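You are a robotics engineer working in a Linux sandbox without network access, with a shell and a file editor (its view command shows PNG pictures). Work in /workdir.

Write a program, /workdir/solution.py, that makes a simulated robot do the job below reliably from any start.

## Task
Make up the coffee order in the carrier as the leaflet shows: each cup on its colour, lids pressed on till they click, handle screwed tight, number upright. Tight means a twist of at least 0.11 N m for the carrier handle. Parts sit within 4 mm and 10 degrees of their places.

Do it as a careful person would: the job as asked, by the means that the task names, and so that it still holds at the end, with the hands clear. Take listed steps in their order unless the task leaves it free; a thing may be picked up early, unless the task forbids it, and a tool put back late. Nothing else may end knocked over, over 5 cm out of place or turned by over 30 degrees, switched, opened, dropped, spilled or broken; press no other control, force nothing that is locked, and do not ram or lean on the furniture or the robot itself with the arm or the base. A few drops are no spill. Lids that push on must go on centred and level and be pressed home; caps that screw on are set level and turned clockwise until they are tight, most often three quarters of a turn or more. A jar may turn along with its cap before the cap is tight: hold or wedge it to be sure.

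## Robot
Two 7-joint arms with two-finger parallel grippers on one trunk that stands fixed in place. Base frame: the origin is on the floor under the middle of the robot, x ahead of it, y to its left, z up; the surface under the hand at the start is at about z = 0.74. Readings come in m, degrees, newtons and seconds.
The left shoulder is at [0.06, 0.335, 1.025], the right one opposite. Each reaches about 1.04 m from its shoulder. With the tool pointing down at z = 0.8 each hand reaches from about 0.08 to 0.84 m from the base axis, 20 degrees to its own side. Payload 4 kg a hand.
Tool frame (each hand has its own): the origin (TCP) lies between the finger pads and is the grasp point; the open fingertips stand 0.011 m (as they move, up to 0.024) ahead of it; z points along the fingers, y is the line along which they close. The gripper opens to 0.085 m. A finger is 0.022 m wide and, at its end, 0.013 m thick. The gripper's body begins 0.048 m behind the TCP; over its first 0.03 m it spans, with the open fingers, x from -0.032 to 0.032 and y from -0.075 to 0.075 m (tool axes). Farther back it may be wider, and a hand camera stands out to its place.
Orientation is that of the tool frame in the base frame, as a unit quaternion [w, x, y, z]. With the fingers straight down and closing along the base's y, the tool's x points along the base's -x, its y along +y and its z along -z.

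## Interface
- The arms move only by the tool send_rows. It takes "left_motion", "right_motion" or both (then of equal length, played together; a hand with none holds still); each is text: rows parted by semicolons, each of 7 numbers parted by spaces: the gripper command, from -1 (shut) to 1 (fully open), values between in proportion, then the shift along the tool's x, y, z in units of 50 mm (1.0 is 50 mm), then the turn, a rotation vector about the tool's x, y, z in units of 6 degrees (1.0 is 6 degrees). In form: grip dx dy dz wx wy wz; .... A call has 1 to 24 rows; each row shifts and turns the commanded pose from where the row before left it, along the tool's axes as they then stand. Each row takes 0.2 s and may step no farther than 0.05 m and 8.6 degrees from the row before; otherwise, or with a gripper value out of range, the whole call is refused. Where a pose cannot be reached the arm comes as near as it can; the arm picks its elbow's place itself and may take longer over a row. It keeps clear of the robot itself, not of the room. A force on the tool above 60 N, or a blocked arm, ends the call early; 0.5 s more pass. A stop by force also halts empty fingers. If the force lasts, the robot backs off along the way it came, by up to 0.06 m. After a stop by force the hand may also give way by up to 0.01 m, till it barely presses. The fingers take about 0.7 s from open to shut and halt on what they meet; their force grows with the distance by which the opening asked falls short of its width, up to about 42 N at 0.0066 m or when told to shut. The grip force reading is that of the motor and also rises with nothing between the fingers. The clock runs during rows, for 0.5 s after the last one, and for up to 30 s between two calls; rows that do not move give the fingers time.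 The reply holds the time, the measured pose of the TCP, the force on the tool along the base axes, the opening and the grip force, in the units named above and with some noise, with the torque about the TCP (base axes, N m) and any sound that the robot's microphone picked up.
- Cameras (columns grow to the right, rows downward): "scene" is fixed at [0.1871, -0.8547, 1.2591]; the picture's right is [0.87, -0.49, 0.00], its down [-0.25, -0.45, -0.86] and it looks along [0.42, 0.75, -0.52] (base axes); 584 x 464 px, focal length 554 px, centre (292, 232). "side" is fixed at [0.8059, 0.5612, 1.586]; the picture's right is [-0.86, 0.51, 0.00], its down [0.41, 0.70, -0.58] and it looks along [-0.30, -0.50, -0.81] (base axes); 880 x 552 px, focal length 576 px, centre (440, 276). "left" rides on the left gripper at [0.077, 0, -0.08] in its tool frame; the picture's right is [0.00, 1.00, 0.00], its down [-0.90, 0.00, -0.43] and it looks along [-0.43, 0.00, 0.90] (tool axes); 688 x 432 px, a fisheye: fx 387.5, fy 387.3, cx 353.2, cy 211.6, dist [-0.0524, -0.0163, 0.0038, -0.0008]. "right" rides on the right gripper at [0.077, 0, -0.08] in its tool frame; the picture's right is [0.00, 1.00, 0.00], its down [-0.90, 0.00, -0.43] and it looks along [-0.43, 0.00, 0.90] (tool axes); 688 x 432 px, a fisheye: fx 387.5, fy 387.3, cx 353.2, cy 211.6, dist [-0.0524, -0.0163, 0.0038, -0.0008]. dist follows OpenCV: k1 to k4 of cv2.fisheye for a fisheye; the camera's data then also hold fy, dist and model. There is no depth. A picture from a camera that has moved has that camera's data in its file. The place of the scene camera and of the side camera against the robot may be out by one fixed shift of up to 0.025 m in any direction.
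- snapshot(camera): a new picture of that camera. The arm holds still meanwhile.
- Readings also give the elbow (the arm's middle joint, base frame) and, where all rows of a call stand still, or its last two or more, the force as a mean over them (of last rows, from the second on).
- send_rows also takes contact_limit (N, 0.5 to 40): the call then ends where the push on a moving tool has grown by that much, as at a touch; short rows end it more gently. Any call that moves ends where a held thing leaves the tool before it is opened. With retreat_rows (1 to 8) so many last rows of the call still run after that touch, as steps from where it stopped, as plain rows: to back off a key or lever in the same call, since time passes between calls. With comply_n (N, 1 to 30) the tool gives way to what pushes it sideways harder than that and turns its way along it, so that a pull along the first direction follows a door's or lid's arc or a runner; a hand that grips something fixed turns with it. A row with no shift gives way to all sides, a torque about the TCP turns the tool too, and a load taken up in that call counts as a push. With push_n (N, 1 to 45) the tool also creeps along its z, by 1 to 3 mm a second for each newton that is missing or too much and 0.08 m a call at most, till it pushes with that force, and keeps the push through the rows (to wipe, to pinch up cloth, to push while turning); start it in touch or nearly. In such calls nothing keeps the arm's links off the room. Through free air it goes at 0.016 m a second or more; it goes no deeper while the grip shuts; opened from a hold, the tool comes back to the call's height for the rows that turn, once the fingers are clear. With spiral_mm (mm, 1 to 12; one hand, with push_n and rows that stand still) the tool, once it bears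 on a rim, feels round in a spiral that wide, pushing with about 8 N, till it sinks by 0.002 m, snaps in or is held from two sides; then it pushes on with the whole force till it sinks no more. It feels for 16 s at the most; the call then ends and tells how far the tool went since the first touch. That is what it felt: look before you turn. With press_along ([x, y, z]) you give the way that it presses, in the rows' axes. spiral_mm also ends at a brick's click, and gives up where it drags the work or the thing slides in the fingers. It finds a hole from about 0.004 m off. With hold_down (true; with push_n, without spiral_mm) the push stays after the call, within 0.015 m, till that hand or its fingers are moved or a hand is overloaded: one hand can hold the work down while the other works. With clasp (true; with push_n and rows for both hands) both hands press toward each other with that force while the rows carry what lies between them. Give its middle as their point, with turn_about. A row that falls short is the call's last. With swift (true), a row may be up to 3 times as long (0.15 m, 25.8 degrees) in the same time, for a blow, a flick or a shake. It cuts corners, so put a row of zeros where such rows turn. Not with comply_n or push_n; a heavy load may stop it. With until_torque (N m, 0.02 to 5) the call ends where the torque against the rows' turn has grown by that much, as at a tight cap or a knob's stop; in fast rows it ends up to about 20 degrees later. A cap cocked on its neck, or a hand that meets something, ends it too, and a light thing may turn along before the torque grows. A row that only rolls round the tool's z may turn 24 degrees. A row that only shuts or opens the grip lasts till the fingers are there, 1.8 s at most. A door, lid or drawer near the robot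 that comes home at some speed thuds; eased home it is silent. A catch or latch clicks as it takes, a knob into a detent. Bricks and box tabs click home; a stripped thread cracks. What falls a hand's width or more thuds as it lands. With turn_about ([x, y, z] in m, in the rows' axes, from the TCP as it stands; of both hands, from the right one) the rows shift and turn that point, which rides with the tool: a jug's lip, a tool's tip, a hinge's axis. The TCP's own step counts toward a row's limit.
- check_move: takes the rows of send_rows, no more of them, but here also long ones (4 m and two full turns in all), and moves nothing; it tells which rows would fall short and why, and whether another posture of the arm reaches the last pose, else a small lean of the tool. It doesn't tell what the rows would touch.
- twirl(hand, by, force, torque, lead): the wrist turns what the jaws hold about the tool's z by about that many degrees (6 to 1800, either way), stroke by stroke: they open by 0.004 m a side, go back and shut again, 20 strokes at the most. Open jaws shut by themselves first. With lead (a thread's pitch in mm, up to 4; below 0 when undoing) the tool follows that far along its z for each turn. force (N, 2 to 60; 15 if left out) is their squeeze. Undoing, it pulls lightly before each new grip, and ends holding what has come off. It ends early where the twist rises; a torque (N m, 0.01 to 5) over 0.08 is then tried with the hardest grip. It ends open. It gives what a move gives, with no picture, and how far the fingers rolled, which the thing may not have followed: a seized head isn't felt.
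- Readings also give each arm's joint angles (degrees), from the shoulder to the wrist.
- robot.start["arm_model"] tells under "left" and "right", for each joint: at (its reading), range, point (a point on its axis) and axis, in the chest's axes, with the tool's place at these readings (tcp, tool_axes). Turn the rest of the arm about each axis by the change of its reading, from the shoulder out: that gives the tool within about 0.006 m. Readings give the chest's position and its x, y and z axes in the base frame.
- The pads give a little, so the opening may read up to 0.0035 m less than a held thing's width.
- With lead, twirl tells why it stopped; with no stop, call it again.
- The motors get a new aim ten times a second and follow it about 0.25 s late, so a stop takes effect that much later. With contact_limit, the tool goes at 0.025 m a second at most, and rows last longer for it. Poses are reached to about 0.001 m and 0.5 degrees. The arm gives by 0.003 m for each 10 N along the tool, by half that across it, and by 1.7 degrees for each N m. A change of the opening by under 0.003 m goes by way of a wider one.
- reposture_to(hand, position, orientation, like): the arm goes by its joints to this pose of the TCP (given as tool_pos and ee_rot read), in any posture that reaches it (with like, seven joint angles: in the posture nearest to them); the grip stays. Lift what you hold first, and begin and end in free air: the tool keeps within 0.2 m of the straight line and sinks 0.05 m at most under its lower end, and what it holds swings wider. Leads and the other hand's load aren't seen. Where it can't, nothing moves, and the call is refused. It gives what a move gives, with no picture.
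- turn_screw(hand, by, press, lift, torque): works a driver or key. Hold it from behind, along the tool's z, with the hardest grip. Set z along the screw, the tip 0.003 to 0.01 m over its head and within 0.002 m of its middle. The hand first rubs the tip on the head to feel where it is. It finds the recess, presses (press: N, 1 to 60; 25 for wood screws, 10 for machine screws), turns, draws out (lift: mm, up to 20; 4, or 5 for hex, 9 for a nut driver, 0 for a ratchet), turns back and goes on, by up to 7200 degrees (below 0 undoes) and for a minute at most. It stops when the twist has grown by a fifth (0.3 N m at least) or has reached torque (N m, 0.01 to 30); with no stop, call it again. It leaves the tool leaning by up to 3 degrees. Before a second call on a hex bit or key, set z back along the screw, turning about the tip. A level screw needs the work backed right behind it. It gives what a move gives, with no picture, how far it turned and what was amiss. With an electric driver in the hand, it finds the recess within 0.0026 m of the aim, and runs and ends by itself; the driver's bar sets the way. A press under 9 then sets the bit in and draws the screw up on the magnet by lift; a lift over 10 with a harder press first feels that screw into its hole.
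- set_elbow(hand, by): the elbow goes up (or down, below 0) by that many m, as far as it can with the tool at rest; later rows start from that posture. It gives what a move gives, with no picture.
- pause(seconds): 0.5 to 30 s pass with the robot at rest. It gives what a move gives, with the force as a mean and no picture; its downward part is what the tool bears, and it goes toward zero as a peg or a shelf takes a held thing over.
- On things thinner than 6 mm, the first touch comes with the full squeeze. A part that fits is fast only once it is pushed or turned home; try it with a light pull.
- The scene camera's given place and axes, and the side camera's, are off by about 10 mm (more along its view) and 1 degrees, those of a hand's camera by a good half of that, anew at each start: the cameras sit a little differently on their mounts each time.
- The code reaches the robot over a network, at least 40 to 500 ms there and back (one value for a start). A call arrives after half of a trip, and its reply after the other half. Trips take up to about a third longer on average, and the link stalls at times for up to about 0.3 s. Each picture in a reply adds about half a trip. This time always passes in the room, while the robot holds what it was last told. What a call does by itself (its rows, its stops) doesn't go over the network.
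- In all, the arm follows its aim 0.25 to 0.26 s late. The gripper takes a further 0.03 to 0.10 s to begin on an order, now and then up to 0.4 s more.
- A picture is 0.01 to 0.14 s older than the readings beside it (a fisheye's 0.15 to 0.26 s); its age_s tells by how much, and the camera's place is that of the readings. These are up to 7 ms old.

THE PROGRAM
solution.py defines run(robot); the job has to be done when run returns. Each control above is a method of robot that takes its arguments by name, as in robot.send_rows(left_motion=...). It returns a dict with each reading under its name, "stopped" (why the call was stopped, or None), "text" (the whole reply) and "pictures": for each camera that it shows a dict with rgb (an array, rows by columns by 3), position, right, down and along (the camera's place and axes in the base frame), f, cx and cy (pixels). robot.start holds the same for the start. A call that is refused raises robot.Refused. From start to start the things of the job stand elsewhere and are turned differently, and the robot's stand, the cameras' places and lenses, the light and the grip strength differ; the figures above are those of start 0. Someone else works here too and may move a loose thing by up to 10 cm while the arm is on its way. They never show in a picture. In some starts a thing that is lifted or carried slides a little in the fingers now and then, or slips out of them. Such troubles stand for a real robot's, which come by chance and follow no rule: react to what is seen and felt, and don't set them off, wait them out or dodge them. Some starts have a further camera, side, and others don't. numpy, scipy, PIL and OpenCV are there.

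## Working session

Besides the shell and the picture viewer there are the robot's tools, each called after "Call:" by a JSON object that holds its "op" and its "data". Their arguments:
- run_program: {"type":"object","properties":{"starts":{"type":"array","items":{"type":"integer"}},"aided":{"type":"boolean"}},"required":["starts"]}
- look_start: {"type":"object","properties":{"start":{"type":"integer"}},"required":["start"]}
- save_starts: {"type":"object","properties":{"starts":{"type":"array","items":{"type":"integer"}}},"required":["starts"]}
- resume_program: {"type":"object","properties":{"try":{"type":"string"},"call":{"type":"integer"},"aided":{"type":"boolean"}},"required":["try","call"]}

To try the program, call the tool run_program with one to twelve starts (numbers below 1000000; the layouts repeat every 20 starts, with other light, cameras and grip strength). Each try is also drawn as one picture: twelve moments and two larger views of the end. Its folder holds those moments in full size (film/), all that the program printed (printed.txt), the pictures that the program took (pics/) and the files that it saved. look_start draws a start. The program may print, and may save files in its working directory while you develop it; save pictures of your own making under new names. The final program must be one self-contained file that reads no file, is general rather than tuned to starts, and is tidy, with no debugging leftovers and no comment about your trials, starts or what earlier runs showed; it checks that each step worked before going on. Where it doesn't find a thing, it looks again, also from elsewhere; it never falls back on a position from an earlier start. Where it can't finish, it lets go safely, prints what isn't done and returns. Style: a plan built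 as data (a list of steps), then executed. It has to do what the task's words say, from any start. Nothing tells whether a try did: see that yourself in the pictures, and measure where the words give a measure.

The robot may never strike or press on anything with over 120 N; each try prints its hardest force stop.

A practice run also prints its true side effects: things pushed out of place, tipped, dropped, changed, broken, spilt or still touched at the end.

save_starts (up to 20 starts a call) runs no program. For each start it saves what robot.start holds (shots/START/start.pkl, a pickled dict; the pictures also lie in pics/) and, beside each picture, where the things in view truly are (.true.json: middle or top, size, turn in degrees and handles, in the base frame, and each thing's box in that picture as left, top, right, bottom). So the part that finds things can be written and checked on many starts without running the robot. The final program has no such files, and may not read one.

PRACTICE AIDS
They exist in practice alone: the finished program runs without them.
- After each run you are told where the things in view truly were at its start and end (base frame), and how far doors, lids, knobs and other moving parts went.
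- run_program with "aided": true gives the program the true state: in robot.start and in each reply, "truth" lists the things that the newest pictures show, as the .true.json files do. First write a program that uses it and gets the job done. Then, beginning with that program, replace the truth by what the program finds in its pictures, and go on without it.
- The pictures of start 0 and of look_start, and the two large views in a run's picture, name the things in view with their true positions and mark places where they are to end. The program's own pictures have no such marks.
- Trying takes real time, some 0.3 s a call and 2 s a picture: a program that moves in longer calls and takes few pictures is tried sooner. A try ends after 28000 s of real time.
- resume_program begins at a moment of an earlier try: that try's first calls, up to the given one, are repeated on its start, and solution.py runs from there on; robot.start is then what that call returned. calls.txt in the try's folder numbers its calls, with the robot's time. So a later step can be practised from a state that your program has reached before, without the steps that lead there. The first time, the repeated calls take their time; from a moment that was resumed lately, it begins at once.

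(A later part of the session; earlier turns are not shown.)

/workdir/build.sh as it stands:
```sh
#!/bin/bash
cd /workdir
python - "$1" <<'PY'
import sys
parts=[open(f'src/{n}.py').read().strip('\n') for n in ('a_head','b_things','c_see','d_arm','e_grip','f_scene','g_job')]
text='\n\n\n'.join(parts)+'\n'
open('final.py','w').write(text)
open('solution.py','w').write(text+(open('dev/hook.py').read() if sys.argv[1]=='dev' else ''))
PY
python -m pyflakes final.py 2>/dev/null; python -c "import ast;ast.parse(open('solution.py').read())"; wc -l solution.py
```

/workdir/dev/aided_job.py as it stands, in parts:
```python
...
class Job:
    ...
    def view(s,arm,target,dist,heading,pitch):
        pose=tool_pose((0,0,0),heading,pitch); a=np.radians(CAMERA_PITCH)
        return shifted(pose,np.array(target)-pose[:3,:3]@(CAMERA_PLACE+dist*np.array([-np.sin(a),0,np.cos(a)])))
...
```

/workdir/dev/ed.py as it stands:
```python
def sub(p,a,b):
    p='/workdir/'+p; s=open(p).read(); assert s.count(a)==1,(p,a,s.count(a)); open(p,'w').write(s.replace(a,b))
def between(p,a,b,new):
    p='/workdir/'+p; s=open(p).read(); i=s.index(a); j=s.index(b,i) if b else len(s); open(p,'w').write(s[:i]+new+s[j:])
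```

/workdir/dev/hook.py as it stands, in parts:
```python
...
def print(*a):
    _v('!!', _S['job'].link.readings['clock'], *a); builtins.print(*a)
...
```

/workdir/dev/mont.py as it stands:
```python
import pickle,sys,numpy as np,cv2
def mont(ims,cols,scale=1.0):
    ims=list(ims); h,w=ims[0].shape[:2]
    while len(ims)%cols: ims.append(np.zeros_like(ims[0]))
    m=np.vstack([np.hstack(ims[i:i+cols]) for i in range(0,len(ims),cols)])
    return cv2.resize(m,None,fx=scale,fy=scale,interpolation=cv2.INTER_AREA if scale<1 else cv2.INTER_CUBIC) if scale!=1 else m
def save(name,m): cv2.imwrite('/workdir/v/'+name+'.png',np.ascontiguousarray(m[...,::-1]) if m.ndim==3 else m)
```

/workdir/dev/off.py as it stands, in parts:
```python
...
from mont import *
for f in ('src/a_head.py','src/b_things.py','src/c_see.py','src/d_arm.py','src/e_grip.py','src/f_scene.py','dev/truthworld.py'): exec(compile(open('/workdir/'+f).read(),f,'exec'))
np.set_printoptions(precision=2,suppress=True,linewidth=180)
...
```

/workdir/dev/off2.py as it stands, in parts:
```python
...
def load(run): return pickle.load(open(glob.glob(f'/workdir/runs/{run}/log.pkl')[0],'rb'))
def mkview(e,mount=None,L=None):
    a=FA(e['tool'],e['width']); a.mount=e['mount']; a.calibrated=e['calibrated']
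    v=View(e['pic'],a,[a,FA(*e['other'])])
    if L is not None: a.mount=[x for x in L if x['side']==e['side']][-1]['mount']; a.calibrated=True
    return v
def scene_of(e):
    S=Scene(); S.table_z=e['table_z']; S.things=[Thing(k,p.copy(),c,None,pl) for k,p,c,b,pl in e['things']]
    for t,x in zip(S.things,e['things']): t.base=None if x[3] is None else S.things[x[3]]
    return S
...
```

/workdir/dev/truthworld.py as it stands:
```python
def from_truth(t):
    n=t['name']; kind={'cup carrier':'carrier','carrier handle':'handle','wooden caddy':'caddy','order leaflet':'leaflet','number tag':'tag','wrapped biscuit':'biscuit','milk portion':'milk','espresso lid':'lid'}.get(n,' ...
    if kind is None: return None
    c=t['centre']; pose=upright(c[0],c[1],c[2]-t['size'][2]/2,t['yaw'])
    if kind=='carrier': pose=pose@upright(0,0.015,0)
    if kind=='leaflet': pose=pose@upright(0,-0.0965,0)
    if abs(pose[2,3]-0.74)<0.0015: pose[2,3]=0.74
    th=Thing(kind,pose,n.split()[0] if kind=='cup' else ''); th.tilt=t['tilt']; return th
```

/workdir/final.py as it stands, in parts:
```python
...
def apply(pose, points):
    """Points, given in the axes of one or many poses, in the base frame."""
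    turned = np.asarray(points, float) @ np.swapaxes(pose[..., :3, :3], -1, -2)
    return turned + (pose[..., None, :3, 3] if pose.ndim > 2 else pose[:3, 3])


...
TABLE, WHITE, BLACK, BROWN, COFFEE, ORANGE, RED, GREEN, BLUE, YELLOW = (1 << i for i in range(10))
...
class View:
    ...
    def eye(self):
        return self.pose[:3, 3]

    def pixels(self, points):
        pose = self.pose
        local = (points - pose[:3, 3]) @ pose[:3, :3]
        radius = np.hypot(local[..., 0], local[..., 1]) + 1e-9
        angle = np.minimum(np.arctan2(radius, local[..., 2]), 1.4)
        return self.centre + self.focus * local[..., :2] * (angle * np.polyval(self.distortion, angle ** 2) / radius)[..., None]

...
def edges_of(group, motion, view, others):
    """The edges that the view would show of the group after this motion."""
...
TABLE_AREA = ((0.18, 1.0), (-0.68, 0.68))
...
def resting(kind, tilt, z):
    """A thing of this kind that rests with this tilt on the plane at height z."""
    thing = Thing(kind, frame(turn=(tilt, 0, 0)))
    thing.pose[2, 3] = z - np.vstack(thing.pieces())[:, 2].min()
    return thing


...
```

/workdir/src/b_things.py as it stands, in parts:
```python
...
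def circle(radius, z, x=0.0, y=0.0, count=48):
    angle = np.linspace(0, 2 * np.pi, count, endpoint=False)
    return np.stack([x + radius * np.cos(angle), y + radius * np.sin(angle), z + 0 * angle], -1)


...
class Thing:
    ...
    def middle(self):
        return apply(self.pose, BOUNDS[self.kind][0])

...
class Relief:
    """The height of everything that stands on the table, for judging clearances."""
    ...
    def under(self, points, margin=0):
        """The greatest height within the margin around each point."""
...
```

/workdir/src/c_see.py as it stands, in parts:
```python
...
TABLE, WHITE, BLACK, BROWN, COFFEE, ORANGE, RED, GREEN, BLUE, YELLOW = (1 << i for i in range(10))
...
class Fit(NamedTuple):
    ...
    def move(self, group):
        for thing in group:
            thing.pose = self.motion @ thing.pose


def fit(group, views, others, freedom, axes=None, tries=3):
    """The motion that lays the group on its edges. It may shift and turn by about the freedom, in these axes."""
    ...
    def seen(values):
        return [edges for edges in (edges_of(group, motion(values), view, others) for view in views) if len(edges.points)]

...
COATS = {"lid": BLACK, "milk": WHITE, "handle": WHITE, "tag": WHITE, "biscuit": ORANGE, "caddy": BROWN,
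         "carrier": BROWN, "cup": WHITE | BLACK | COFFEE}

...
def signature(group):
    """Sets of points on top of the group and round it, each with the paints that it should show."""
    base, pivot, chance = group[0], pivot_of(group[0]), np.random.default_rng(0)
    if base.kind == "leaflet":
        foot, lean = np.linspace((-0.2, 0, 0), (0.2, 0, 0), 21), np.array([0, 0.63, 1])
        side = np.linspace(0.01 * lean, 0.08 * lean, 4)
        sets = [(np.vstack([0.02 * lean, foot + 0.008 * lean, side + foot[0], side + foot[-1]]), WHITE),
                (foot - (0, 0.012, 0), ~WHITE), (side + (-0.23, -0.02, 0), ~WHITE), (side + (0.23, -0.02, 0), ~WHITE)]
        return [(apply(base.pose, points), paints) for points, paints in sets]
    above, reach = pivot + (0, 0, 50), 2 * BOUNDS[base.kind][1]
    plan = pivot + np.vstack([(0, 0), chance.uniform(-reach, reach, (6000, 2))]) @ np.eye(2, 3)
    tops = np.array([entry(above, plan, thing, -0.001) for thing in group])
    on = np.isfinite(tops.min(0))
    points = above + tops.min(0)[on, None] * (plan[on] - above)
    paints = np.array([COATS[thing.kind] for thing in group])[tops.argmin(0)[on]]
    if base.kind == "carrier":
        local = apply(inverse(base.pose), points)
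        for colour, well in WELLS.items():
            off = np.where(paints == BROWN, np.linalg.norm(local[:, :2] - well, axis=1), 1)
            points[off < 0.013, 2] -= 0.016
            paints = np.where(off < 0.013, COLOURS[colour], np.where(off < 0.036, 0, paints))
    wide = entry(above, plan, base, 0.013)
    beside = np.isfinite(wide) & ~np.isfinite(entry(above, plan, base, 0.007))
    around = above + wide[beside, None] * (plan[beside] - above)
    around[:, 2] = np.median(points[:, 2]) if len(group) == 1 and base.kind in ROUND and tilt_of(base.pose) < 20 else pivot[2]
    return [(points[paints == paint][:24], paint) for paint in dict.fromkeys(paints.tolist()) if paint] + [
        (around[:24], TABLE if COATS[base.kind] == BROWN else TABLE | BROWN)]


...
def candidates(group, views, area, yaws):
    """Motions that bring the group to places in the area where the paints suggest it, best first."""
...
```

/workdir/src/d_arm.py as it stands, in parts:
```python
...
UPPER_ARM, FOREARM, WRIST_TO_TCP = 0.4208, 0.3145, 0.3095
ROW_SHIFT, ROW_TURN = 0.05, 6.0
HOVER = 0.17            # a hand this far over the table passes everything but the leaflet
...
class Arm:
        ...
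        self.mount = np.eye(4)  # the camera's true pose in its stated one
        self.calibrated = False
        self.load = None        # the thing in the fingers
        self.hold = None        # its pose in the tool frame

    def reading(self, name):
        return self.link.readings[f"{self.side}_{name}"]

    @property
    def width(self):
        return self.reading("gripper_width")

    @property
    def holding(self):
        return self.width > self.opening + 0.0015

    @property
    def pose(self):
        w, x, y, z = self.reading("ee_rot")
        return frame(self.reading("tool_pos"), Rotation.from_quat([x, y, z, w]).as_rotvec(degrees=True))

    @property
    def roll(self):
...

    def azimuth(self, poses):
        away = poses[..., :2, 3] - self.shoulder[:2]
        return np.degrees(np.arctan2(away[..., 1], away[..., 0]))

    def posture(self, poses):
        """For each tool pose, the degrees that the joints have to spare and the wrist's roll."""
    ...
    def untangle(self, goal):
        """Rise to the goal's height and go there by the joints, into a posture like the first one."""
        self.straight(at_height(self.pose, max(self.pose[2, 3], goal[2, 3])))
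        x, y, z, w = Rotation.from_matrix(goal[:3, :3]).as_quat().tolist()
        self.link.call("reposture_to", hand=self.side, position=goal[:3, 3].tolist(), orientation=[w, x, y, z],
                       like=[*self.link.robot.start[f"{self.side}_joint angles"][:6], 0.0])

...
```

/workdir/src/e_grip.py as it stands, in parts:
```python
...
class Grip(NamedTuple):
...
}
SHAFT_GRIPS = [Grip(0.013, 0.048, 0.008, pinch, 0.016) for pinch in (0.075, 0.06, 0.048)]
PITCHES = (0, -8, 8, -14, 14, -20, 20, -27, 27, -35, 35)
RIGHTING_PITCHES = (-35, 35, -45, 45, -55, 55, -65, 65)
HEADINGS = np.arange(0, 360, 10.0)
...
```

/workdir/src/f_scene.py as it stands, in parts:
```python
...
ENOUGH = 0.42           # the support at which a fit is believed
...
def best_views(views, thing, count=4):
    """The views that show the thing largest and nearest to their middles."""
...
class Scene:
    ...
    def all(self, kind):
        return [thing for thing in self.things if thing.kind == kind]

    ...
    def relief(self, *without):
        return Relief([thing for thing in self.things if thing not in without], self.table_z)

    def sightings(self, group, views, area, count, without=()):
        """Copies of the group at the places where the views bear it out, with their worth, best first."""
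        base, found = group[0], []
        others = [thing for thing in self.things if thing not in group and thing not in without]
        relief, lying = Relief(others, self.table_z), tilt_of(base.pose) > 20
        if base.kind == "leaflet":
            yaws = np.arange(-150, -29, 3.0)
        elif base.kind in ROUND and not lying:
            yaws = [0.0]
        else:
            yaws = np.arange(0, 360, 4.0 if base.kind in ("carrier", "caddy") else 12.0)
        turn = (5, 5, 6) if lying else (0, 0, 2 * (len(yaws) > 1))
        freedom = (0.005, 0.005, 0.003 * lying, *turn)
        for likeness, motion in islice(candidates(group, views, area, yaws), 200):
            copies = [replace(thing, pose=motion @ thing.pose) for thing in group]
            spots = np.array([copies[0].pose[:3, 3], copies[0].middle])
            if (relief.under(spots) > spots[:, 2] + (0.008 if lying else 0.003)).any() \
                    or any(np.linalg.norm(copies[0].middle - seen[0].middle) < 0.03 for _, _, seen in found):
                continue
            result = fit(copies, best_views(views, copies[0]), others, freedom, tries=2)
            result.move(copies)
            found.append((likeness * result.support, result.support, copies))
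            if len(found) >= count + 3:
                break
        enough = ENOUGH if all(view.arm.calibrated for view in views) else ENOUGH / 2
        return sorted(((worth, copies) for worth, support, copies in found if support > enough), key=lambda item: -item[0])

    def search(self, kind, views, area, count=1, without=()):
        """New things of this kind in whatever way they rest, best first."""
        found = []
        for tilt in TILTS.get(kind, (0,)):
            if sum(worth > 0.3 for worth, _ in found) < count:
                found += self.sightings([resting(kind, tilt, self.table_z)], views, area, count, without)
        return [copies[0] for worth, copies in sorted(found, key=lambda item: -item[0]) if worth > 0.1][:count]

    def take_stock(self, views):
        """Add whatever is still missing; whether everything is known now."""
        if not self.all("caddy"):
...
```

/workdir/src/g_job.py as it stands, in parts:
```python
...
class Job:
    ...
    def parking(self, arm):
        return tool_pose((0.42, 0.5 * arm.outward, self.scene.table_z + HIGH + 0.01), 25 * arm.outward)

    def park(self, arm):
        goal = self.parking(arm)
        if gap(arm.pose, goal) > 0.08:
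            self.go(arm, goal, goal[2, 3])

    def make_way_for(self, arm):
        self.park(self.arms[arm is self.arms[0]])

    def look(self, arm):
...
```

```bash
cd /workdir; cat > /tmp/e4.py <<'E'
exec(open('/workdir/dev/ed.py').read())
sub('src/e_grip.py',"SHAFT_GRIPS = [Grip(0.013, 0.048, 0.008, pinch, 0.016) for pinch in (0.075, 0.06, 0.048)]",
"SHAFT_GRIPS = [Grip(0.013, opening, 0.008, pinch, 0.016) for opening, pinch in ((0.048, 0.07), (0.034, 0.05), (0.034, 0.038))]")
sub('src/e_grip.py',"RIGHTING_PITCHES = (-35, 35, -45, 45, -55, 55, -65, 65)","RIGHTING_PITCHES = (-45, 45, -55, 55, -65, 65)")
sub('src/d_arm.py',"ROW_SHIFT, ROW_TURN","EASY_POSTURE = [-25.0, 25.0, -30.0, 80.0, 12.0, 70.0, 0.0]\nROW_SHIFT, ROW_TURN")
sub('src/d_arm.py',"into a posture like the first one.","into an easy posture.")
sub('src/d_arm.py','''orientation=[w, x, y, z],
                       like=[*self.link.robot.start[f"{self.side}_joint angles"][:6], 0.0])''','''orientation=[w, x, y, z],
                       like=EASY_POSTURE)''')
sub('src/d_arm.py','''    def azimuth(self''','''    @property
    def tangled(self):
        """Whether the shoulder is wound up or flipped over, or the elbow is turned far inward."""
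        swing, lean, twist = self.reading("joint angles")[:3]
        return abs(swing) > 110 or lean < 0 or twist > 50

    def azimuth(self''')
sub('src/g_job.py','''    def make_way_for(self, arm):
        self.park(self.arms[arm is self.arms[0]])
''','''    def make_ready(self, arm):
        """Get the other arm out of the way, and this one into a posture from which it can move freely."""
        self.park(self.arms[arm is self.arms[0]])
        if arm.tangled:
            arm.untangle(self.parking(arm))
''')
s=open('/workdir/src/g_job.py').read().replace('make_way_for','make_ready'); open('/workdir/src/g_job.py','w').write(s)
sub('src/c_see.py','"cup": WHITE | BLACK | COFFEE}','"cup": COFFEE | BLACK | RED | GREEN | BLUE | YELLOW}')
sub('src/c_see.py','''    if base.kind == "carrier":
        local''','''    if base.kind == "cup":
        points = (points + base.pose[:3, 3]) / 2    # sight lines to these meet the coffee or the printed wall
    if base.kind == "carrier":
        local''')
E
python /tmp/e4.py; ./build.sh dev; python dev/t8.py | tail -1; cat > dev/t9.py <<'E'
exec(open('/workdir/dev/off2.py').read())
for run in sys.argv[1:]:
    L=load(run)
    n=[e['n'] for e in L if len(e['things'])>2][0] if any(len(e['things'])>2 for e in L) else len(L)
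    V=[mkview(L[i],L=L) for i in range(n)]
    tr={}
    for e in L[:n]:
        for t in e['truth']: tr[t['name'],tuple(t['centre'])]=t
    T=[x for x in map(from_truth,tr.values()) if x]
    rel=Relief([t for t in T if t.kind!='cup'],0.74); cups=[t for t in T if t.kind=='cup']
    out=[];seen=[]
    for like,m in islice(candidates([resting('cup',0,0.74)],V,TABLE_AREA,[0.]),200):
        p=m[:3,3]
        if rel.under(p)>0.743 or any(np.linalg.norm(p-q)<0.03 for q in seen): continue
        seen.append(p); c=min(cups,key=lambda c:np.linalg.norm(c.pose[:2,3]-p[:2])); d=np.linalg.norm(c.pose[:2,3]-p[:2])
        out.append(f'{like:.2f}'+(f'{c.colour[0]}{d*1000:.0f}' if d<0.02 else ''))
    print(run,out[:9])
E
python dev/t9.py 012_start0 014_start102 014_start104 014_start112
```

```text
1609 solution.py
[(-0.7979176246504616, 0.038), (-2.282277953490216, 0.05), (-2.2961724433613155, 0.05), (-2.3007525159154247, 0.038), (-4.070872753202943, 0.038), (-4.384802739500493, 0.05), (-4.402491701066955, 0.05)]
012_start0 ['0.75g19', '0.75y14', '0.71r13', '0.63b11', '0.49', '0.47', '0.47', '0.46', '0.45']
014_start102 ['0.73g3', '0.59', '0.54y5', '0.52b6', '0.51r9', '0.48', '0.47', '0.47', '0.45']
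014_start104 ['0.72g13', '0.69r18', '0.63', '0.50', '0.50', '0.49', '0.49', '0.47', '0.47y18']
014_start112 ['0.72y11', '0.71r13', '0.69', '0.53', '0.52', '0.48', '0.47g6', '0.47', '0.46']
```

```bash
cd /workdir; cat > dev/t9.py <<'E'
exec(open('/workdir/dev/off2.py').read())
COL=RED|GREEN|BLUE|YELLOW
def disc(r,z): return np.vstack([[0,0,z],circle(r,z,count=14),circle(r/2,z,count=7)])
def ring(r,z): return circle(r,z,count=24)
VAR={'old':[(disc(.027,.061),WHITE|BLACK|COFFEE),(ring(.041,.061),TABLE|BROWN)],
 'B':[(disc(.027,.061),WHITE|BLACK|COFFEE),(disc(.018,.035),COFFEE|BLACK|COL),(ring(.041,.061),TABLE|BROWN|COL)],
 'C':[(disc(.02,.042),COFFEE|BLACK|COL),(ring(.038,.061),TABLE|BROWN|COL)],
 'D':[(disc(.02,.042),COFFEE|BLACK|COL),(disc(.02,.052),WHITE|BLACK|COFFEE),(ring(.038,.061),TABLE|COL)],
 'E':[(disc(.02,.042),COFFEE|COL),(disc(.02,.052),WHITE|BLACK|COFFEE),(ring(.038,.061),TABLE|COL)],
 'F':[(disc(.02,.045),COFFEE|COL),(ring(.037,.061),TABLE|COL)],
}
for run in sys.argv[1:]:
    L=load(run)
    n=[e['n'] for e in L if len(e['things'])>2][0] if any(len(e['things'])>2 for e in L) else len(L)
    V=[mkview(L[i],L=L) for i in range(n)]
    tr={}
    for e in L[:n]:
        for t in e['truth']: tr[t['name'],tuple(t['centre'])]=t
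    T=[x for x in map(from_truth,tr.values()) if x]
    rel=Relief([t for t in T if t.kind!='cup'],0.74); cups=[t for t in T if t.kind=='cup']
    for name,sets in VAR.items():
        signature=lambda g:[(p+(0,0,.74),c) for p,c in sets]
        out=[];seen=[]
        for like,m in islice(candidates([resting('cup',0,0.74)],V,TABLE_AREA,[0.]),200):
            p=m[:3,3]
            if rel.under(p)>0.743 or any(np.linalg.norm(p-q)<0.03 for q in seen): continue
            seen.append(p); c=min(cups,key=lambda c:np.linalg.norm(c.pose[:2,3]-p[:2])); d=np.linalg.norm(c.pose[:2,3]-p[:2])
            out.append(f'{like:.2f}'+(f'{c.colour[0]}{d*1000:.0f}' if d<0.02 else ''))
        print(run,name,*out[:7])
E
python dev/t9.py 012_start0 014_start102 014_start104 014_start112
```

```text
012_start0 old 0.64b4 0.64r3 0.58g1 0.50y11 0.40 0.37 0.32
012_start0 B 0.72r3 0.69g4 0.67b4 0.54y3 0.51 0.50 0.48
012_start0 C 0.66y5 0.65g7 0.54r3 0.51 0.49 0.49 0.49
012_start0 D 0.64g7 0.62r3 0.60y5 0.52b4 0.51 0.49 0.49
012_start0 E 0.59r3 0.59y3 0.58g6 0.45b4 0.24 0.24 0.23
012_start0 F 0.60y5 0.50g9 0.40r3 0.38 0.32b4 0.29 0.25
014_start102 old 0.54g9 0.48b14 0.38r9 0.36 0.34 0.33 0.32y13
014_start102 B 0.56g6 0.51r12 0.49b12 0.49 0.48 0.46 0.46
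014_start102 C 0.49g7 0.47 0.46 0.44 0.44 0.44 0.44
014_start102 D 0.54g3 0.49 0.46 0.45 0.44b11 0.44 0.44
014_start102 E 0.51g3 0.41r12 0.35b11 0.31y2 0.25 0.24 0.23
014_start102 F 0.41g10 0.36 0.33 0.30r13 0.30 0.29 0.29
014_start104 old 0.73g3 0.73b3 0.58r4 0.35 0.33 0.32 0.32
014_start104 B 0.80g3 0.69r4 0.65b4 0.45 0.43 0.40 0.39
014_start104 C 0.63 0.63 0.63 0.61g8 0.57 0.54y3 0.54
014_start104 D 0.68g2 0.54r4 0.53b4 0.41 0.41 0.41 0.41
014_start104 E 0.58g6 0.49r4 0.41b4 0.36y4 0.35 0.29 0.27
014_start104 F 0.51y8 0.50 0.50 0.44 0.44g3 0.42 0.41
014_start112 old 0.67r2 0.66g2 0.47y2 0.47b5 0.33 0.30 0.29
014_start112 B 0.80r2 0.74g2 0.63b5 0.58y2 0.50 0.45 0.44
014_start112 C 0.69y2 0.64g9 0.60r2 0.53 0.52 0.51 0.47
014_start112 D 0.66r3 0.65y2 0.63g2 0.54b5 0.45 0.45 0.45
014_start112 E 0.65y2 0.63g2 0.62r2 0.38b14 0.28 0.26 0.24
014_start112 F 0.67y3 0.56g4 0.49r2 0.39 0.34 0.32 0.32
```

```bash
cd /workdir; cat > /tmp/e5.py <<'E'
exec(open('/workdir/dev/ed.py').read())
sub('src/c_see.py','''    if base.kind == "cup":
        points = (points + base.pose[:3, 3]) / 2    # sight lines to these meet the coffee or the printed wall
''','')
sub('src/c_see.py','''BROWN,
         "carrier": BROWN, "cup": COFFEE | BLACK | RED | GREEN | BLUE | YELLOW}''','''BROWN, "carrier": BROWN,
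         "cup": WHITE | BLACK | COFFEE}
SLEEVES = RED | GREEN | BLUE | YELLOW''')
sub('src/c_see.py','''    above, reach = pivot''','''    if base.kind == "cup":
        mouth, coffee = (np.vstack([(0, 0, z), circle(0.02, z, count=14), circle(0.01, z, count=7)]) for z in (0.052, 0.042))
        sets = [(mouth, COATS["cup"]), (coffee, COFFEE | SLEEVES), (circle(0.038, 0.061, count=24), TABLE | SLEEVES)]
        return [(apply(base.pose, points), paints) for points, paints in sets]
    above, reach = pivot''')
between('src/f_scene.py','        for likeness, motion in islice','        return sorted(((worth','''        enough = ENOUGH if all(view.arm.calibrated for view in views) else ENOUGH / 2
        for likeness, motion in islice(candidates(group, views, area, yaws), 200):
            copies = [replace(thing, pose=motion @ thing.pose) for thing in group]
            spots = np.array([copies[0].pose[:3, 3], copies[0].middle])
            if (relief.under(spots) > spots[:, 2] + (0.008 if lying else 0.003)).any() \\
                    or any(np.linalg.norm(copies[0].middle - seen[0].middle) < 0.03 for _, _, seen in found):
                continue
            result = fit(copies, best_views(views, copies[0]), others, freedom, tries=2)
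            result.move(copies)
            found.append((likeness * result.support, result.support, copies))
            if len(found) >= count + (3 if sum(support > enough for _, support, _ in found) >= count else 8):
                break
''')
E
python /tmp/e5.py; ./build.sh dev; cat > dev/t10.py <<'E'
exec(open('/workdir/dev/off2.py').read())
for run in sys.argv[1:]:
    L=load(run)
    V=[mkview(L[i],L=L) for i in range(16)]
    e=[e for e in L if len(e['things'])>2][0]; S=scene_of(e); S.things=S.things[:2]; t0=time.time()
    print(run,S.take_stock(V),round(time.time()-t0),' '.join(f'{t.name}{np.round(t.middle[:2], 3)}' for t in S.things[6:]))
E
python dev/t10.py 012_start0 014_start104 014_start112
```

```text
1612 solution.py
012_start0 True 33 lid[ 0.44 -0.28] lid[ 0.617 -0.411] lid[ 0.445 -0.466] lid[ 0.741 -0.445] milk[0.508 0.207] milk[0.854 0.284] handle[ 0.513 -0.255] green cup[0.577 0.294] red cup[0.429 0.201] blue cup[0.458 0.308] yellow cup[0.72  0.373]
014_start104 True 30 lid[ 0.505 -0.331] lid[ 0.457 -0.19 ] lid[ 0.355 -0.061] lid[ 0.248 -0.211] milk[0.581 0.278] milk[0.717 0.334] handle[0.591 0.188] red cup[0.308 0.351] green cup[0.596 0.363] blue cup[0.412 0.332] yellow cup[0.332 0.535]
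014_start112 True 34 lid[ 0.493 -0.277] lid[ 0.42 -0.4 ] lid[ 0.378 -0.193] lid[ 0.626 -0.075] milk[0.617 0.17 ] milk[0.62  0.259] handle[ 0.714 -0.363] red cup[0.424 0.202] green cup[0.438 0.409] yellow cup[0.708 0.38 ] blue cup[0.39  0.285]
```

Call:
{"op": "run_program", "data": {"starts": [102,101,115,119], "aided": true}}

```text
start 102: the program ran to its end; ended at 244 s after 118 calls; force stops 0; side effects: none; picture: runs/015_start102/film.png
truly, at the start (base frame, m): cup carrier middle [0.576, 0.034, 0.754], turned -81.0 degrees; red espresso cup middle [0.383, 0.04, 0.771], turned 92.0 degrees; green espresso cup middle [0.584, 0.333, 0.771], turned 12.0 degrees; blue espresso cup middle [0.394, 0.136, 0.771], turned 62.0 degrees; yellow espresso cup middle [0.438, 0.305, 0.771], turned 35.0 degrees; milk portion middle [0.664, 0.223, 0.753], turned -48.0 degrees; wrapped biscuit middle [0.65, -0.381, 0.786], turned -98.0 degrees; milk portion middle [0.407, 0.397, 0.753], turned 76.0 degrees; wrapped biscuit middle [0.639, -0.442, 0.784], turned -97.0 degrees; number tag middle [0.656, -0.305, 0.784], turned -97.0 degrees; espresso lid middle [0.46, -0.162, 0.748], turned -52.0 degrees; espresso lid middle [0.399, -0.435, 0.748], turned 62.0 degrees; espresso lid middle [0.511, -0.506, 0.748], turned 156.0 degrees; espresso lid middle [0.518, -0.383, 0.748], turned 71.0 degrees; carrier handle middle [0.602, -0.361, 0.77], turned 50.0 degrees; wooden caddy middle [0.65, -0.348, 0.755], turned -97.0 degrees
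truly, at the end (base frame, m): cup carrier middle [0.584, 0.033, 0.754], turned -81.0 degrees; red espresso cup middle [0.383, 0.04, 0.771], turned 92.0 degrees; green espresso cup middle [0.584, 0.333, 0.771], turned 12.0 degrees; blue espresso cup middle [0.394, 0.136, 0.771], turned 62.0 degrees; yellow espresso cup middle [0.438, 0.305, 0.771], turned 35.0 degrees; milk portion middle [0.664, 0.223, 0.753], turned -48.0 degrees; wrapped biscuit middle [0.646, -0.378, 0.784], turned -97.0 degrees; milk portion middle [0.407, 0.397, 0.753], turned 76.0 degrees; wrapped biscuit middle [0.639, -0.442, 0.784], turned -97.0 degrees; number tag middle [0.655, -0.305, 0.784], turned -97.0 degrees; espresso lid middle [0.46, -0.162, 0.748], turned -52.0 degrees; espresso lid middle [0.399, -0.435, 0.748], turned 62.0 degrees; espresso lid middle [0.511, -0.506, 0.748], turned 156.0 degrees; espresso lid middle [0.518, -0.383, 0.748], turned 71.0 degrees; carrier handle middle [0.684, -0.149, 0.756], turned -158.0 degrees; hazelnut syrup bottle middle [0.5, 0.8, 0.812], turned -90.0 degrees
screw the handle tight: the handle is not under the hand
screw the handle tight: the handle is not under the hand
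screw the handle tight: the handle is not under the hand
Not done: screw the handle tight; put in the milk portions; put each cup on its colour; press the lids on; put in the biscuits; put in the number tag; check the finished order.

start 101: the program ran to its end; ended at 1072 s after 476 calls; force stops 0; side effects: none; picture: runs/015_start101/film.png
truly, at the start (base frame, m): cup carrier middle [0.599, -0.07, 0.754], turned -90.0 degrees; red espresso cup middle [0.774, -0.061, 0.771], turned 60.0 degrees; green espresso cup middle [0.53, 0.102, 0.771], turned 179.0 degrees; blue espresso cup middle [0.607, 0.251, 0.771], turned 130.0 degrees; yellow espresso cup middle [0.824, 0.334, 0.771], turned -82.0 degrees; milk portion middle [0.727, 0.106, 0.753], turned -20.0 degrees; wrapped biscuit middle [0.758, -0.347, 0.784], turned -90.0 degrees; milk portion middle [0.798, 0.06, 0.753], turned 103.0 degrees; wrapped biscuit middle [0.758, -0.412, 0.784], turned -90.0 degrees; number tag middle [0.758, -0.275, 0.784], turned -90.0 degrees; espresso lid middle [0.467, -0.246, 0.748], turned 108.0 degrees; espresso lid middle [0.669, -0.434, 0.748], turned -17.0 degrees; espresso lid middle [0.593, -0.323, 0.748], turned -84.0 degrees; espresso lid middle [0.484, -0.358, 0.748], turned 28.0 degrees; carrier handle middle [0.648, -0.237, 0.797], turned -111.0 degrees; wooden caddy middle [0.758, -0.317, 0.755], turned -90.0 degrees
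truly, at the end (base frame, m): cup carrier middle [0.603, -0.065, 0.754], turned -90.0 degrees; red espresso cup middle [0.662, 0.01, 0.776], turned 71.0 degrees; green espresso cup middle [0.663, -0.138, 0.776], turned 159.0 degrees; blue espresso cup middle [0.574, 0.009, 0.776], turned 140.0 degrees; yellow espresso cup middle [0.573, -0.139, 0.776], turned -63.0 degrees; milk portion middle [0.677, -0.065, 0.758], turned 70.0 degrees; wrapped biscuit middle [0.518, -0.138, 0.775], turned -90.0 degrees; milk portion middle [0.56, -0.064, 0.758], turned 103.0 degrees; wrapped biscuit middle [0.481, 0.01, 0.758], turned -89.0 degrees; number tag middle [0.758, -0.275, 0.784], turned -90.0 degrees; espresso lid middle [0.663, -0.138, 0.81], turned 158.0 degrees; espresso lid middle [0.662, 0.01, 0.81], turned 23.0 degrees; espresso lid middle [0.573, -0.139, 0.81], turned -23.0 degrees; espresso lid middle [0.574, 0.009, 0.81], turned 108.0 degrees; carrier handle middle [0.618, -0.065, 0.809], turned -91.0 degrees; hazelnut syrup bottle middle [0.6, 0.8, 0.812], turned -90.0 degrees
press the lids on: the lid has been moved
put in the biscuits: the biscuit did not stay in its place
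put in the biscuits: the biscuit is not to be seen
put in the biscuits: no hand can bring a biscuit to its place
put in the biscuits: no hand can bring a biscuit to its place
put in the biscuits: no hand can bring a biscuit to its place
put in the biscuits: no hand can bring a biscuit to its place
put in the biscuits: no hand can bring a biscuit to its place
put in the biscuits: no hand can bring a biscuit to its place
Not done: put in the biscuits; put in the number tag; check the finished order.

start 115: the program ran to its end; ended at 812 s after 457 calls; force stops 0; side effects: none; picture: runs/015_start115/film.png
truly, at the start (base frame, m): cup carrier middle [0.577, -0.083, 0.754], turned -90.0 degrees; red espresso cup middle [0.661, 0.128, 0.771], turned 78.0 degrees; green espresso cup middle [0.803, 0.102, 0.771], turned -101.0 degrees; blue espresso cup middle [0.501, 0.383, 0.771], turned 138.0 degrees; yellow espresso cup middle [0.79, -0.005, 0.771], turned 173.0 degrees; milk portion middle [0.751, -0.127, 0.753], turned -71.0 degrees; wrapped biscuit middle [0.744, -0.366, 0.784], turned -95.0 degrees; milk portion middle [0.69, 0.287, 0.753], turned -68.0 degrees; wrapped biscuit middle [0.738, -0.431, 0.784], turned -95.0 degrees; number tag middle [0.751, -0.295, 0.784], turned -95.0 degrees; espresso lid middle [0.51, -0.32, 0.748], turned -179.0 degrees; espresso lid middle [0.518, -0.414, 0.748], turned 67.0 degrees; espresso lid middle [0.646, -0.255, 0.748], turned -89.0 degrees; espresso lid middle [0.635, -0.484, 0.748], turned -50.0 degrees; carrier handle middle [0.591, -0.321, 0.797], turned 132.0 degrees; wooden caddy middle [0.747, -0.337, 0.755], turned -95.0 degrees
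truly, at the end (base frame, m): cup carrier middle [0.58, -0.08, 0.754], turned -90.0 degrees; red espresso cup middle [0.64, -0.006, 0.776], turned 68.0 degrees; green espresso cup middle [0.639, -0.154, 0.776], turned -91.0 degrees; blue espresso cup middle [0.551, -0.005, 0.776], turned 138.0 degrees; yellow espresso cup middle [0.551, -0.154, 0.776], turned 173.0 degrees; milk portion middle [0.654, -0.08, 0.758], turned 19.0 degrees; wrapped biscuit middle [0.495, -0.004, 0.775], turned -90.0 degrees; milk portion middle [0.537, -0.08, 0.758], turned -114.0 degrees; wrapped biscuit middle [0.495, -0.154, 0.775], turned -91.0 degrees; number tag middle [0.497, -0.078, 0.775], turned -90.0 degrees; espresso lid middle [0.639, -0.154, 0.81], turned -119.0 degrees; espresso lid middle [0.64, -0.006, 0.81], turned 147.0 degrees; espresso lid middle [0.551, -0.005, 0.81], turned -59.0 degrees; espresso lid middle [0.551, -0.154, 0.81], turned -20.0 degrees; carrier handle middle [0.595, -0.08, 0.809], turned 160.0 degrees; hazelnut syrup bottle middle [0.6, 0.8, 0.812], turned -90.0 degrees
put in the milk portions: the milk has been moved
The order is made up.

start 119: the program ran to its end; ended at 853 s after 420 calls; force stops 0; side effects: none; picture: runs/015_start119/film.png
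truly, at the start (base frame, m): cup carrier middle [0.417, 0.099, 0.754], turned -12.0 degrees; red espresso cup middle [0.354, 0.328, 0.771], turned 131.0 degrees; green espresso cup middle [0.631, 0.471, 0.771], turned -45.0 degrees; blue espresso cup middle [0.453, 0.434, 0.771], turned 147.0 degrees; yellow espresso cup middle [0.518, 0.294, 0.771], turned 79.0 degrees; milk portion middle [0.629, 0.086, 0.753], turned -138.0 degrees; wrapped biscuit middle [0.58, -0.2, 0.784], turned -90.0 degrees; milk portion middle [0.588, 0.368, 0.753], turned -177.0 degrees; wrapped biscuit middle [0.58, -0.265, 0.784], turned -90.0 degrees; number tag middle [0.58, -0.128, 0.784], turned -90.0 degrees; espresso lid middle [0.45, -0.166, 0.748], turned -104.0 degrees; espresso lid middle [0.38, -0.371, 0.748], turned 154.0 degrees; espresso lid middle [0.731, -0.232, 0.748], turned -103.0 degrees; espresso lid middle [0.464, -0.271, 0.748], turned 105.0 degrees; carrier handle middle [0.595, -0.009, 0.797], turned 11.0 degrees; wooden caddy middle [0.58, -0.17, 0.755], turned -90.0 degrees
truly, at the end (base frame, m): cup carrier middle [0.421, 0.099, 0.754], turned -13.0 degrees; red espresso cup middle [0.362, 0.173, 0.776], turned 119.0 degrees; green espresso cup middle [0.505, 0.14, 0.776], turned -119.0 degrees; blue espresso cup middle [0.341, 0.087, 0.776], turned 123.0 degrees; yellow espresso cup middle [0.488, 0.054, 0.776], turned 125.0 degrees; milk portion middle [0.412, 0.057, 0.758], turned 160.0 degrees; wrapped biscuit middle [0.331, 0.031, 0.775], turned -12.0 degrees; milk portion middle [0.436, 0.17, 0.758], turned -170.0 degrees; wrapped biscuit middle [0.475, -0.001, 0.775], turned -12.0 degrees; number tag middle [0.403, 0.015, 0.775], turned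 -12.0 degrees; espresso lid middle [0.505, 0.14, 0.81], turned -37.0 degrees; espresso lid middle [0.362, 0.173, 0.81], turned -128.0 degrees; espresso lid middle [0.341, 0.087, 0.81], turned -55.0 degrees; espresso lid middle [0.488, 0.054, 0.81], turned -178.0 degrees; carrier handle middle [0.424, 0.114, 0.809], turned 38.0 degrees
The order is made up.
```

```bash
cd /workdir; grep -v "check_move" runs/015_start102/verbose.txt | cut -c1-190 | sed -n '5,9p;20,52p'; echo; awk '/^biscuit/{c++} c>=2' runs/015_start101/verbose.txt | cut -c1-190 | head -50
```

```text
  look 4 right 37.9 [ 0.441 -0.129  1.056] h-0 p10 [  1  14 -37  92  15  68 -42]
  look 5 right 40.7 [ 0.648 -0.13   1.054] h0 p25 [  6  30 -29  73  31  60 -41]
  look 6 right 44.0 [ 0.668 -0.419  1.054] h0 p25 [-32  29 -36  76  18  54  -3]
  look 7 right 47.0 [ 0.47  -0.419  1.084] h-0 p5 [-43  15 -39  86   9  77   3]
  look 8 right 64.6 [0.583 0.004 0.919] h-90 p0 [  36   48    9   55   -7   76 -118]
  stock True 0.74 carrier[0.576 0.034 0.754] leaflet[ 0.854 -0.039  0.872] caddy[ 0.651 -0.347  0.756] tag[ 0.656 -0.305  0.784] biscuit[ 0.648 -0.377  0.784] biscuit[ 0.64  -0.441  0.784] l
handle ->  (0, 0, 0.017) right p-7 score -0.2 108.1
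  look 16 right 145.2 [ 0.585 -0.365  0.91 ] h18 p-7 [-6 40 -7 73  7 73 16]
     track handle True [0.71] by [ 0.1 -0.   0.8] err [-1.   1.3  1. ] tilt 71.8/71
  look 17 right 147.8 [ 0.586 -0.365  0.813] h19 p-7 [-6 47 -7 79  9 59 14]
     track handle True [0.78] by [0.5 0.  0.3] err [-0.5  1.3  1.3] tilt 71.7/71
    gripped 0.0128 22.4
  look 18 right 160.9 [0.58  0.046 0.85 ] h-40 p65 [ 87  86  76  62 -13  64 -90]
     track_held handle None [0.53, 0.72, 0.72, 0.2, 0.11] by [ 0.3  0.6 -0.7] err [-1.   1.5 -0. ] tilt 0.5/1
     track carrier True [0.8] by [-0.5  0.7 -0. ] err [-0.6  0.7  0.5] tilt 0.0/0 yaw 0.0
    > send_rows 169.0 ['stopped in row 5 (right hand): ']
    lowered [-0.2  0.5  0.5] 169.0
  look 19 right 171.7 [0.579 0.046 0.837] h-41 p65 [ 86  87  75  61 -12  64 -91]
     track carrier True [0.7] by [-0.1 -0.1  0. ] err [-0.7  0.6  0.5] tilt 0.0/0 yaw -0.3
     track handle True [0.67] by [0. 0. 0.] err [-1.1  1.4 -0.5] tilt 0.0/0
    > reposture_to 182.0 ['heard: thud']
  look 20 right 189.6 [0.589 0.037 0.908] h170 p0 [ 18  60 -51  46  42  86 116]
     track carrier True [0.71] by [ 8.2 -0.7  0. ] err [-0.5  0.9  0.5] tilt 0.0/0 yaw 0.8
     track handle False [0.13] by [0. 0. 0.] err [-85.9 186.   58.5] tilt 0.0/86
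  look 21 right 192.1 [0.598 0.036 0.907] h171 p-0 [ 19  61 -51  44  43  87 118]
     track carrier True [0.71] by [-0.1 -0.2  0. ] err [-0.6  0.7  0.5] tilt 0.0/0 yaw 0.7
     track handle False [0.17] by [0. 0. 0.] err [-86.  185.8  58.5] tilt 0.0/86
!! 192.1 screw the handle tight: the handle is not under the hand
  look 22 right 201.5 [0.615 0.049 0.946] h34 p10 [ 21  50 -31  52  26  71 -13]
     track carrier True [0.75] by [ 0.2 -0.3  0. ] err [-0.4  0.5  0.5] tilt 0.0/0 yaw 0.7
  look 23 right 207.4 [0.598 0.036 0.91 ] h169 p-0 [ 19  62 -52  43  45  88 116]
     track carrier True [0.72] by [-0.2  0.1  0. ] err [-0.5  0.6  0.5] tilt 0.0/0 yaw 0.7
     track handle False [0.2] by [0. 0. 0.] err [-85.9 185.6  58.5] tilt 0.0/86
  look 24 right 209.9 [0.599 0.037 0.908] h169 p-0 [ 19  62 -52  43  45  88 116]
     track carrier True [0.71] by [-0.2 -0.1  0. ] err [-0.8  0.5  0.5] tilt 0.0/0 yaw 0.7
     track handle False [0.17] by [0. 0. 0.] err [-86.2 185.5  58.5] tilt 0.0/86
!! 209.9 screw the handle tight: the handle is not under the hand
  look 25 right 219.5 [0.615 0.048 0.947] h34 p10 [ 21  51 -33  51  27  73 -13]

biscuit ->  (0.074, -0.101, 0.005) right p8 score 2.2 1026.6
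  look 94 right 1032.8 [ 0.756 -0.344  0.909] h0 p8 [ -8  56 -20  44  18  73  -6]
     track caddy True [0.78] by [ 0.4 -0.1  0. ] err [0.2 1.2 1.9] tilt 0.0/0 yaw 0.5
     track biscuit True [0.72] by [ 0.2 -0.  -0. ] err [0.7 1.2 0.4] tilt 0.4/0 yaw 0.4
  look 95 right 1036.1 [ 0.758 -0.345  0.849] h0 p7 [ -9  60 -21  47  20  67  -7]
     track caddy True [0.61] by [-0.4  0.2  0. ] err [-0.2  1.4  1.9] tilt 0.0/0 yaw 0.3
     track biscuit True [0.64] by [ 0.5 -0.1 -0. ] err [0.7 1.3 0.4] tilt 1.2/0 yaw 0.2
    gripped 0.0282 12.0
  look 96 right 1050.0 [ 0.517 -0.137  0.865] h0 p7 [ 11  34 -20  99  21  43 -42]
     track_held biscuit None [0.53, 0.53, 0.57, 0.56, 0.57] by [-0.4  0.1  0. ] err [-0.1  0.2  0.2] tilt 1.3/1 yaw 0.3
     track carrier True [0.69] by [-0.4  0.4  0. ] err [-0.4  1.7  0.9] tilt 0.0/0 yaw 0.4
    > send_rows 1058.2 ['stopped in row 9 (right hand): ']
    lowered [-0.   0.1  0.1] 1058.2
  look 97 right 1061.5 [ 0.516 -0.139  0.839] h0 p9 [ 13  35 -17 102  23  37 -44]
     track carrier True [0.67] by [-0.2 -0.1  0. ] err [-0.5  1.6  0.9] tilt 0.0/0 yaw 0.4
     track biscuit True [0.71] by [ 1.   0.8 -0. ] err [-0.   1.   0.4] tilt 1.8/0 yaw 0.5
!! 1065.9 put in the biscuits: no hand can bring a biscuit to its place
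!! 1065.9 put in the biscuits: no hand can bring a biscuit to its place
!! 1065.9 put in the biscuits: no hand can bring a biscuit to its place
!! 1065.9 put in the biscuits: no hand can bring a biscuit to its place
!! 1065.9 put in the biscuits: no hand can bring a biscuit to its place
!! 1065.9 put in the biscuits: no hand can bring a biscuit to its place
!! 1071.6 Not done: put in the biscuits; put in the number tag; check the finished order.
```

```bash
cd /workdir; awk '/^biscuit/{c++} c==1' runs/015_start101/verbose.txt | cut -c1-170 | head -64; cat > dev/show.py <<'E'
exec(open('/workdir/dev/off2.py').read())
L=load(sys.argv[1]); ims=[]
for n in map(int,sys.argv[2].split(',')):
    e=L[n]; v=mkview(e); S=scene_of(e); im=np.uint8(v.rgb).copy()
    if e['errand'] is not None and len(sys.argv)<4:
        th=S.things[e['errand']]
        if e['hold'] is not None: th.pose=e['tool']@e['hold']
        for p in v.pixels(edges_of([th],np.eye(4),v,[]).points): cv2.circle(im,np.int32(p*16).tolist(),12,(255,0,255),-1,cv2.LINE_AA,4)
    cv2.putText(im,str(n),(5,25),0,0.9,(255,0,0),2); ims.append(im)
save('show',mont(ims,2,0.9 if len(ims)<5 else 0.75))
E
```

```text
biscuit ->  (-0.074, -0.101, 0.005) right p8 score 2.3 887.4
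  look 76 right 892.2 [ 0.758 -0.41   0.91 ] h1 p8 [-12  57 -18  40  15  75   1]
     track caddy True [0.74] by [ 0.4 -0.3  0. ] err [0.1 1.1 1.9] tilt 0.0/0 yaw 0.4
     track biscuit True [0.74] by [-1.3  0.1 -0. ] err [-0.7  1.2  0.3] tilt 2.3/0 yaw 0.2
  look 77 right 895.3 [ 0.755 -0.41   0.849] h-0 p11 [-14  57 -17  53  16  60  -1]
     track caddy True [0.6] by [-0.2  0.1  0. ] err [-0.2  1.3  1.9] tilt 0.0/0 yaw 0.2
     track biscuit True [0.65] by [ 1.9 -0.2  0. ] err [0.7 1.2 0.4] tilt 1.4/0 yaw 0.0
    gripped 0.0279 11.4
  look 78 right 915.8 [0.515 0.011 0.865] h1 p8 [ 30  41 -15  83  19  51 -52]
     track_held biscuit None [0.44, 0.45, 0.34, 0.55, 0.26] by [ -2.3   0.4 -10.7] err [ -1.9   0.4 -11. ] tilt 4.4/2 yaw -0.6
     track carrier True [0.7] by [-0.2  0.4  0. ] err [0.2 2.1 0.9] tilt 0.0/0 yaw 0.3
    > send_rows 923.1 ['stopped in row 6 (right hand): ']
    lowered [ 0.2 -0.6 10.1] 923.1
  look 79 right 926.5 [0.515 0.009 0.862] h1 p13 [ 33  39 -12  87  22  46 -56]
     track carrier True [0.68] by [-0.   0.1  0. ] err [0.2 2.2 0.9] tilt 0.0/0 yaw 0.4
     track biscuit False [0.38] by [0. 0. 0.] err [35.9 -0.  17.4] tilt 0.0/118 yaw -0.6
!! 926.5 put in the biscuits: the biscuit did not stay in its place
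  look 80 right 937.2 [ 0.636 -0.054  0.947] h26 p10 [ 14  44 -23  63  18  65 -10]
     track carrier True [0.7] by [ 0.  -0.9  0. ] err [0.2 1.3 0.9] tilt 0.0/0 yaw 0.3
  look 81 right 942.7 [0.536 0.026 0.964] h37 p10 [ 21  38 -27  72  20  63 -13]
     track biscuit False [0.16] by [0. 0. 0.] err [36.  -0.7 17.4] tilt 0.0/118 yaw -0.7
     find_again biscuit False [0.12, 0.09] by [0. 0. 0.] err [36.  -0.7 17.4] tilt 0.0/118 yaw -0.7
     track biscuit False [0.22] by [0. 0. 0.] err [35.9 -0.1 17.4] tilt 0.0/118 yaw -0.7
  look 82 right 949.0 [0.508 0.034 0.965] h107 p10 [ 11  46 -47  67  24  74  53]
     track biscuit False [0.22] by [0. 0. 0.] err [36.  -0.7 17.4] tilt 0.0/118 yaw -0.7
     find_again biscuit False [0.21, 0.11] by [0. 0. 0.] err [36.  -0.7 17.4] tilt 0.0/118 yaw -0.7
     track biscuit False [0.24] by [0. 0. 0.] err [35.9 -0.1 17.4] tilt 0.0/118 yaw -0.7
  look 83 right 957.4 [ 0.538 -0.005  0.965] h-33 p10 [ 35  38  -6  68  14  71 -77]
     track biscuit False [0.26] by [0. 0. 0.] err [36.  -0.7 17.4] tilt 0.0/118 yaw -0.7
     find_again biscuit False [0.11] by [0. 0. 0.] err [36.  -0.7 17.4] tilt 0.0/118 yaw -0.7
     track biscuit False [0.25] by [0. 0. 0.] err [35.9 -0.1 17.4] tilt 0.0/118 yaw -0.7
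  look 84 left 970.0 [0.416 0.151 0.995] h40 p10 [  8  15 -32 101  20  64 -88]
  look 85 left 974.4 [0.656 0.11  0.995] h40 p25 [ 21  42 -20  60  39  76 -86]
  look 86 left 979.2 [0.675 0.398 0.997] h40 p25 [-11  33 -22  78  36  56 -62]
  look 87 left 983.9 [0.424 0.457 0.991] h40 p5 [-42  13 -30 104  10  59 -31]
  look 88 right 992.1 [ 0.415 -0.151  0.995] h-40 p10 [ 24  13 -12 102  14  62 -81]
  look 89 right 996.7 [ 0.655 -0.11   0.995] h-40 p25 [ 28  41  -6  61  29  72 -80]
  look 90 right 1001.4 [ 0.675 -0.399  0.996] h-40 p25 [ -2  31  -6  78  25  53 -54]
  look 91 right 1005.8 [ 0.424 -0.456  0.992] h-40 p5 [-27  11 -11 105   4  59 -25]
     find_again biscuit False [0.12, 0.14, 0.22, 0.03, 0.12, 0.28] by [0. 0. 0.] err [36.  -0.7 17.4] tilt 0.0/118 yaw -0.7
!! 1005.8 put in the biscuits: the biscuit is not to be seen
  look 92 right 1019.7 [ 0.638 -0.055  0.945] h26 p10 [ 11  46 -30  62  24  67 -13]
     track carrier True [0.69] by [-0.1 -0.1  0. ] err [0.1 1.3 0.9] tilt 0.0/0 yaw 0.3
  look 93 right 1026.6 [ 0.549 -0.204  1.166] h15 p10 [ -3  21 -30  60  12  89  -8]
     track biscuit False [0.25] by [0. 0. 0.] err [35.9 -0.8 17.4] tilt 0.0/118 yaw -0.7
     find_again biscuit True [0.5] by [-34.6   6.9 -29.7] err [  1.2   6.  -12.3] tilt 90.4/118 yaw -164.8
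```

```bash
cd /workdir; python dev/show.py 015_start101 78,79,81,96
```

```text
(no output)
```

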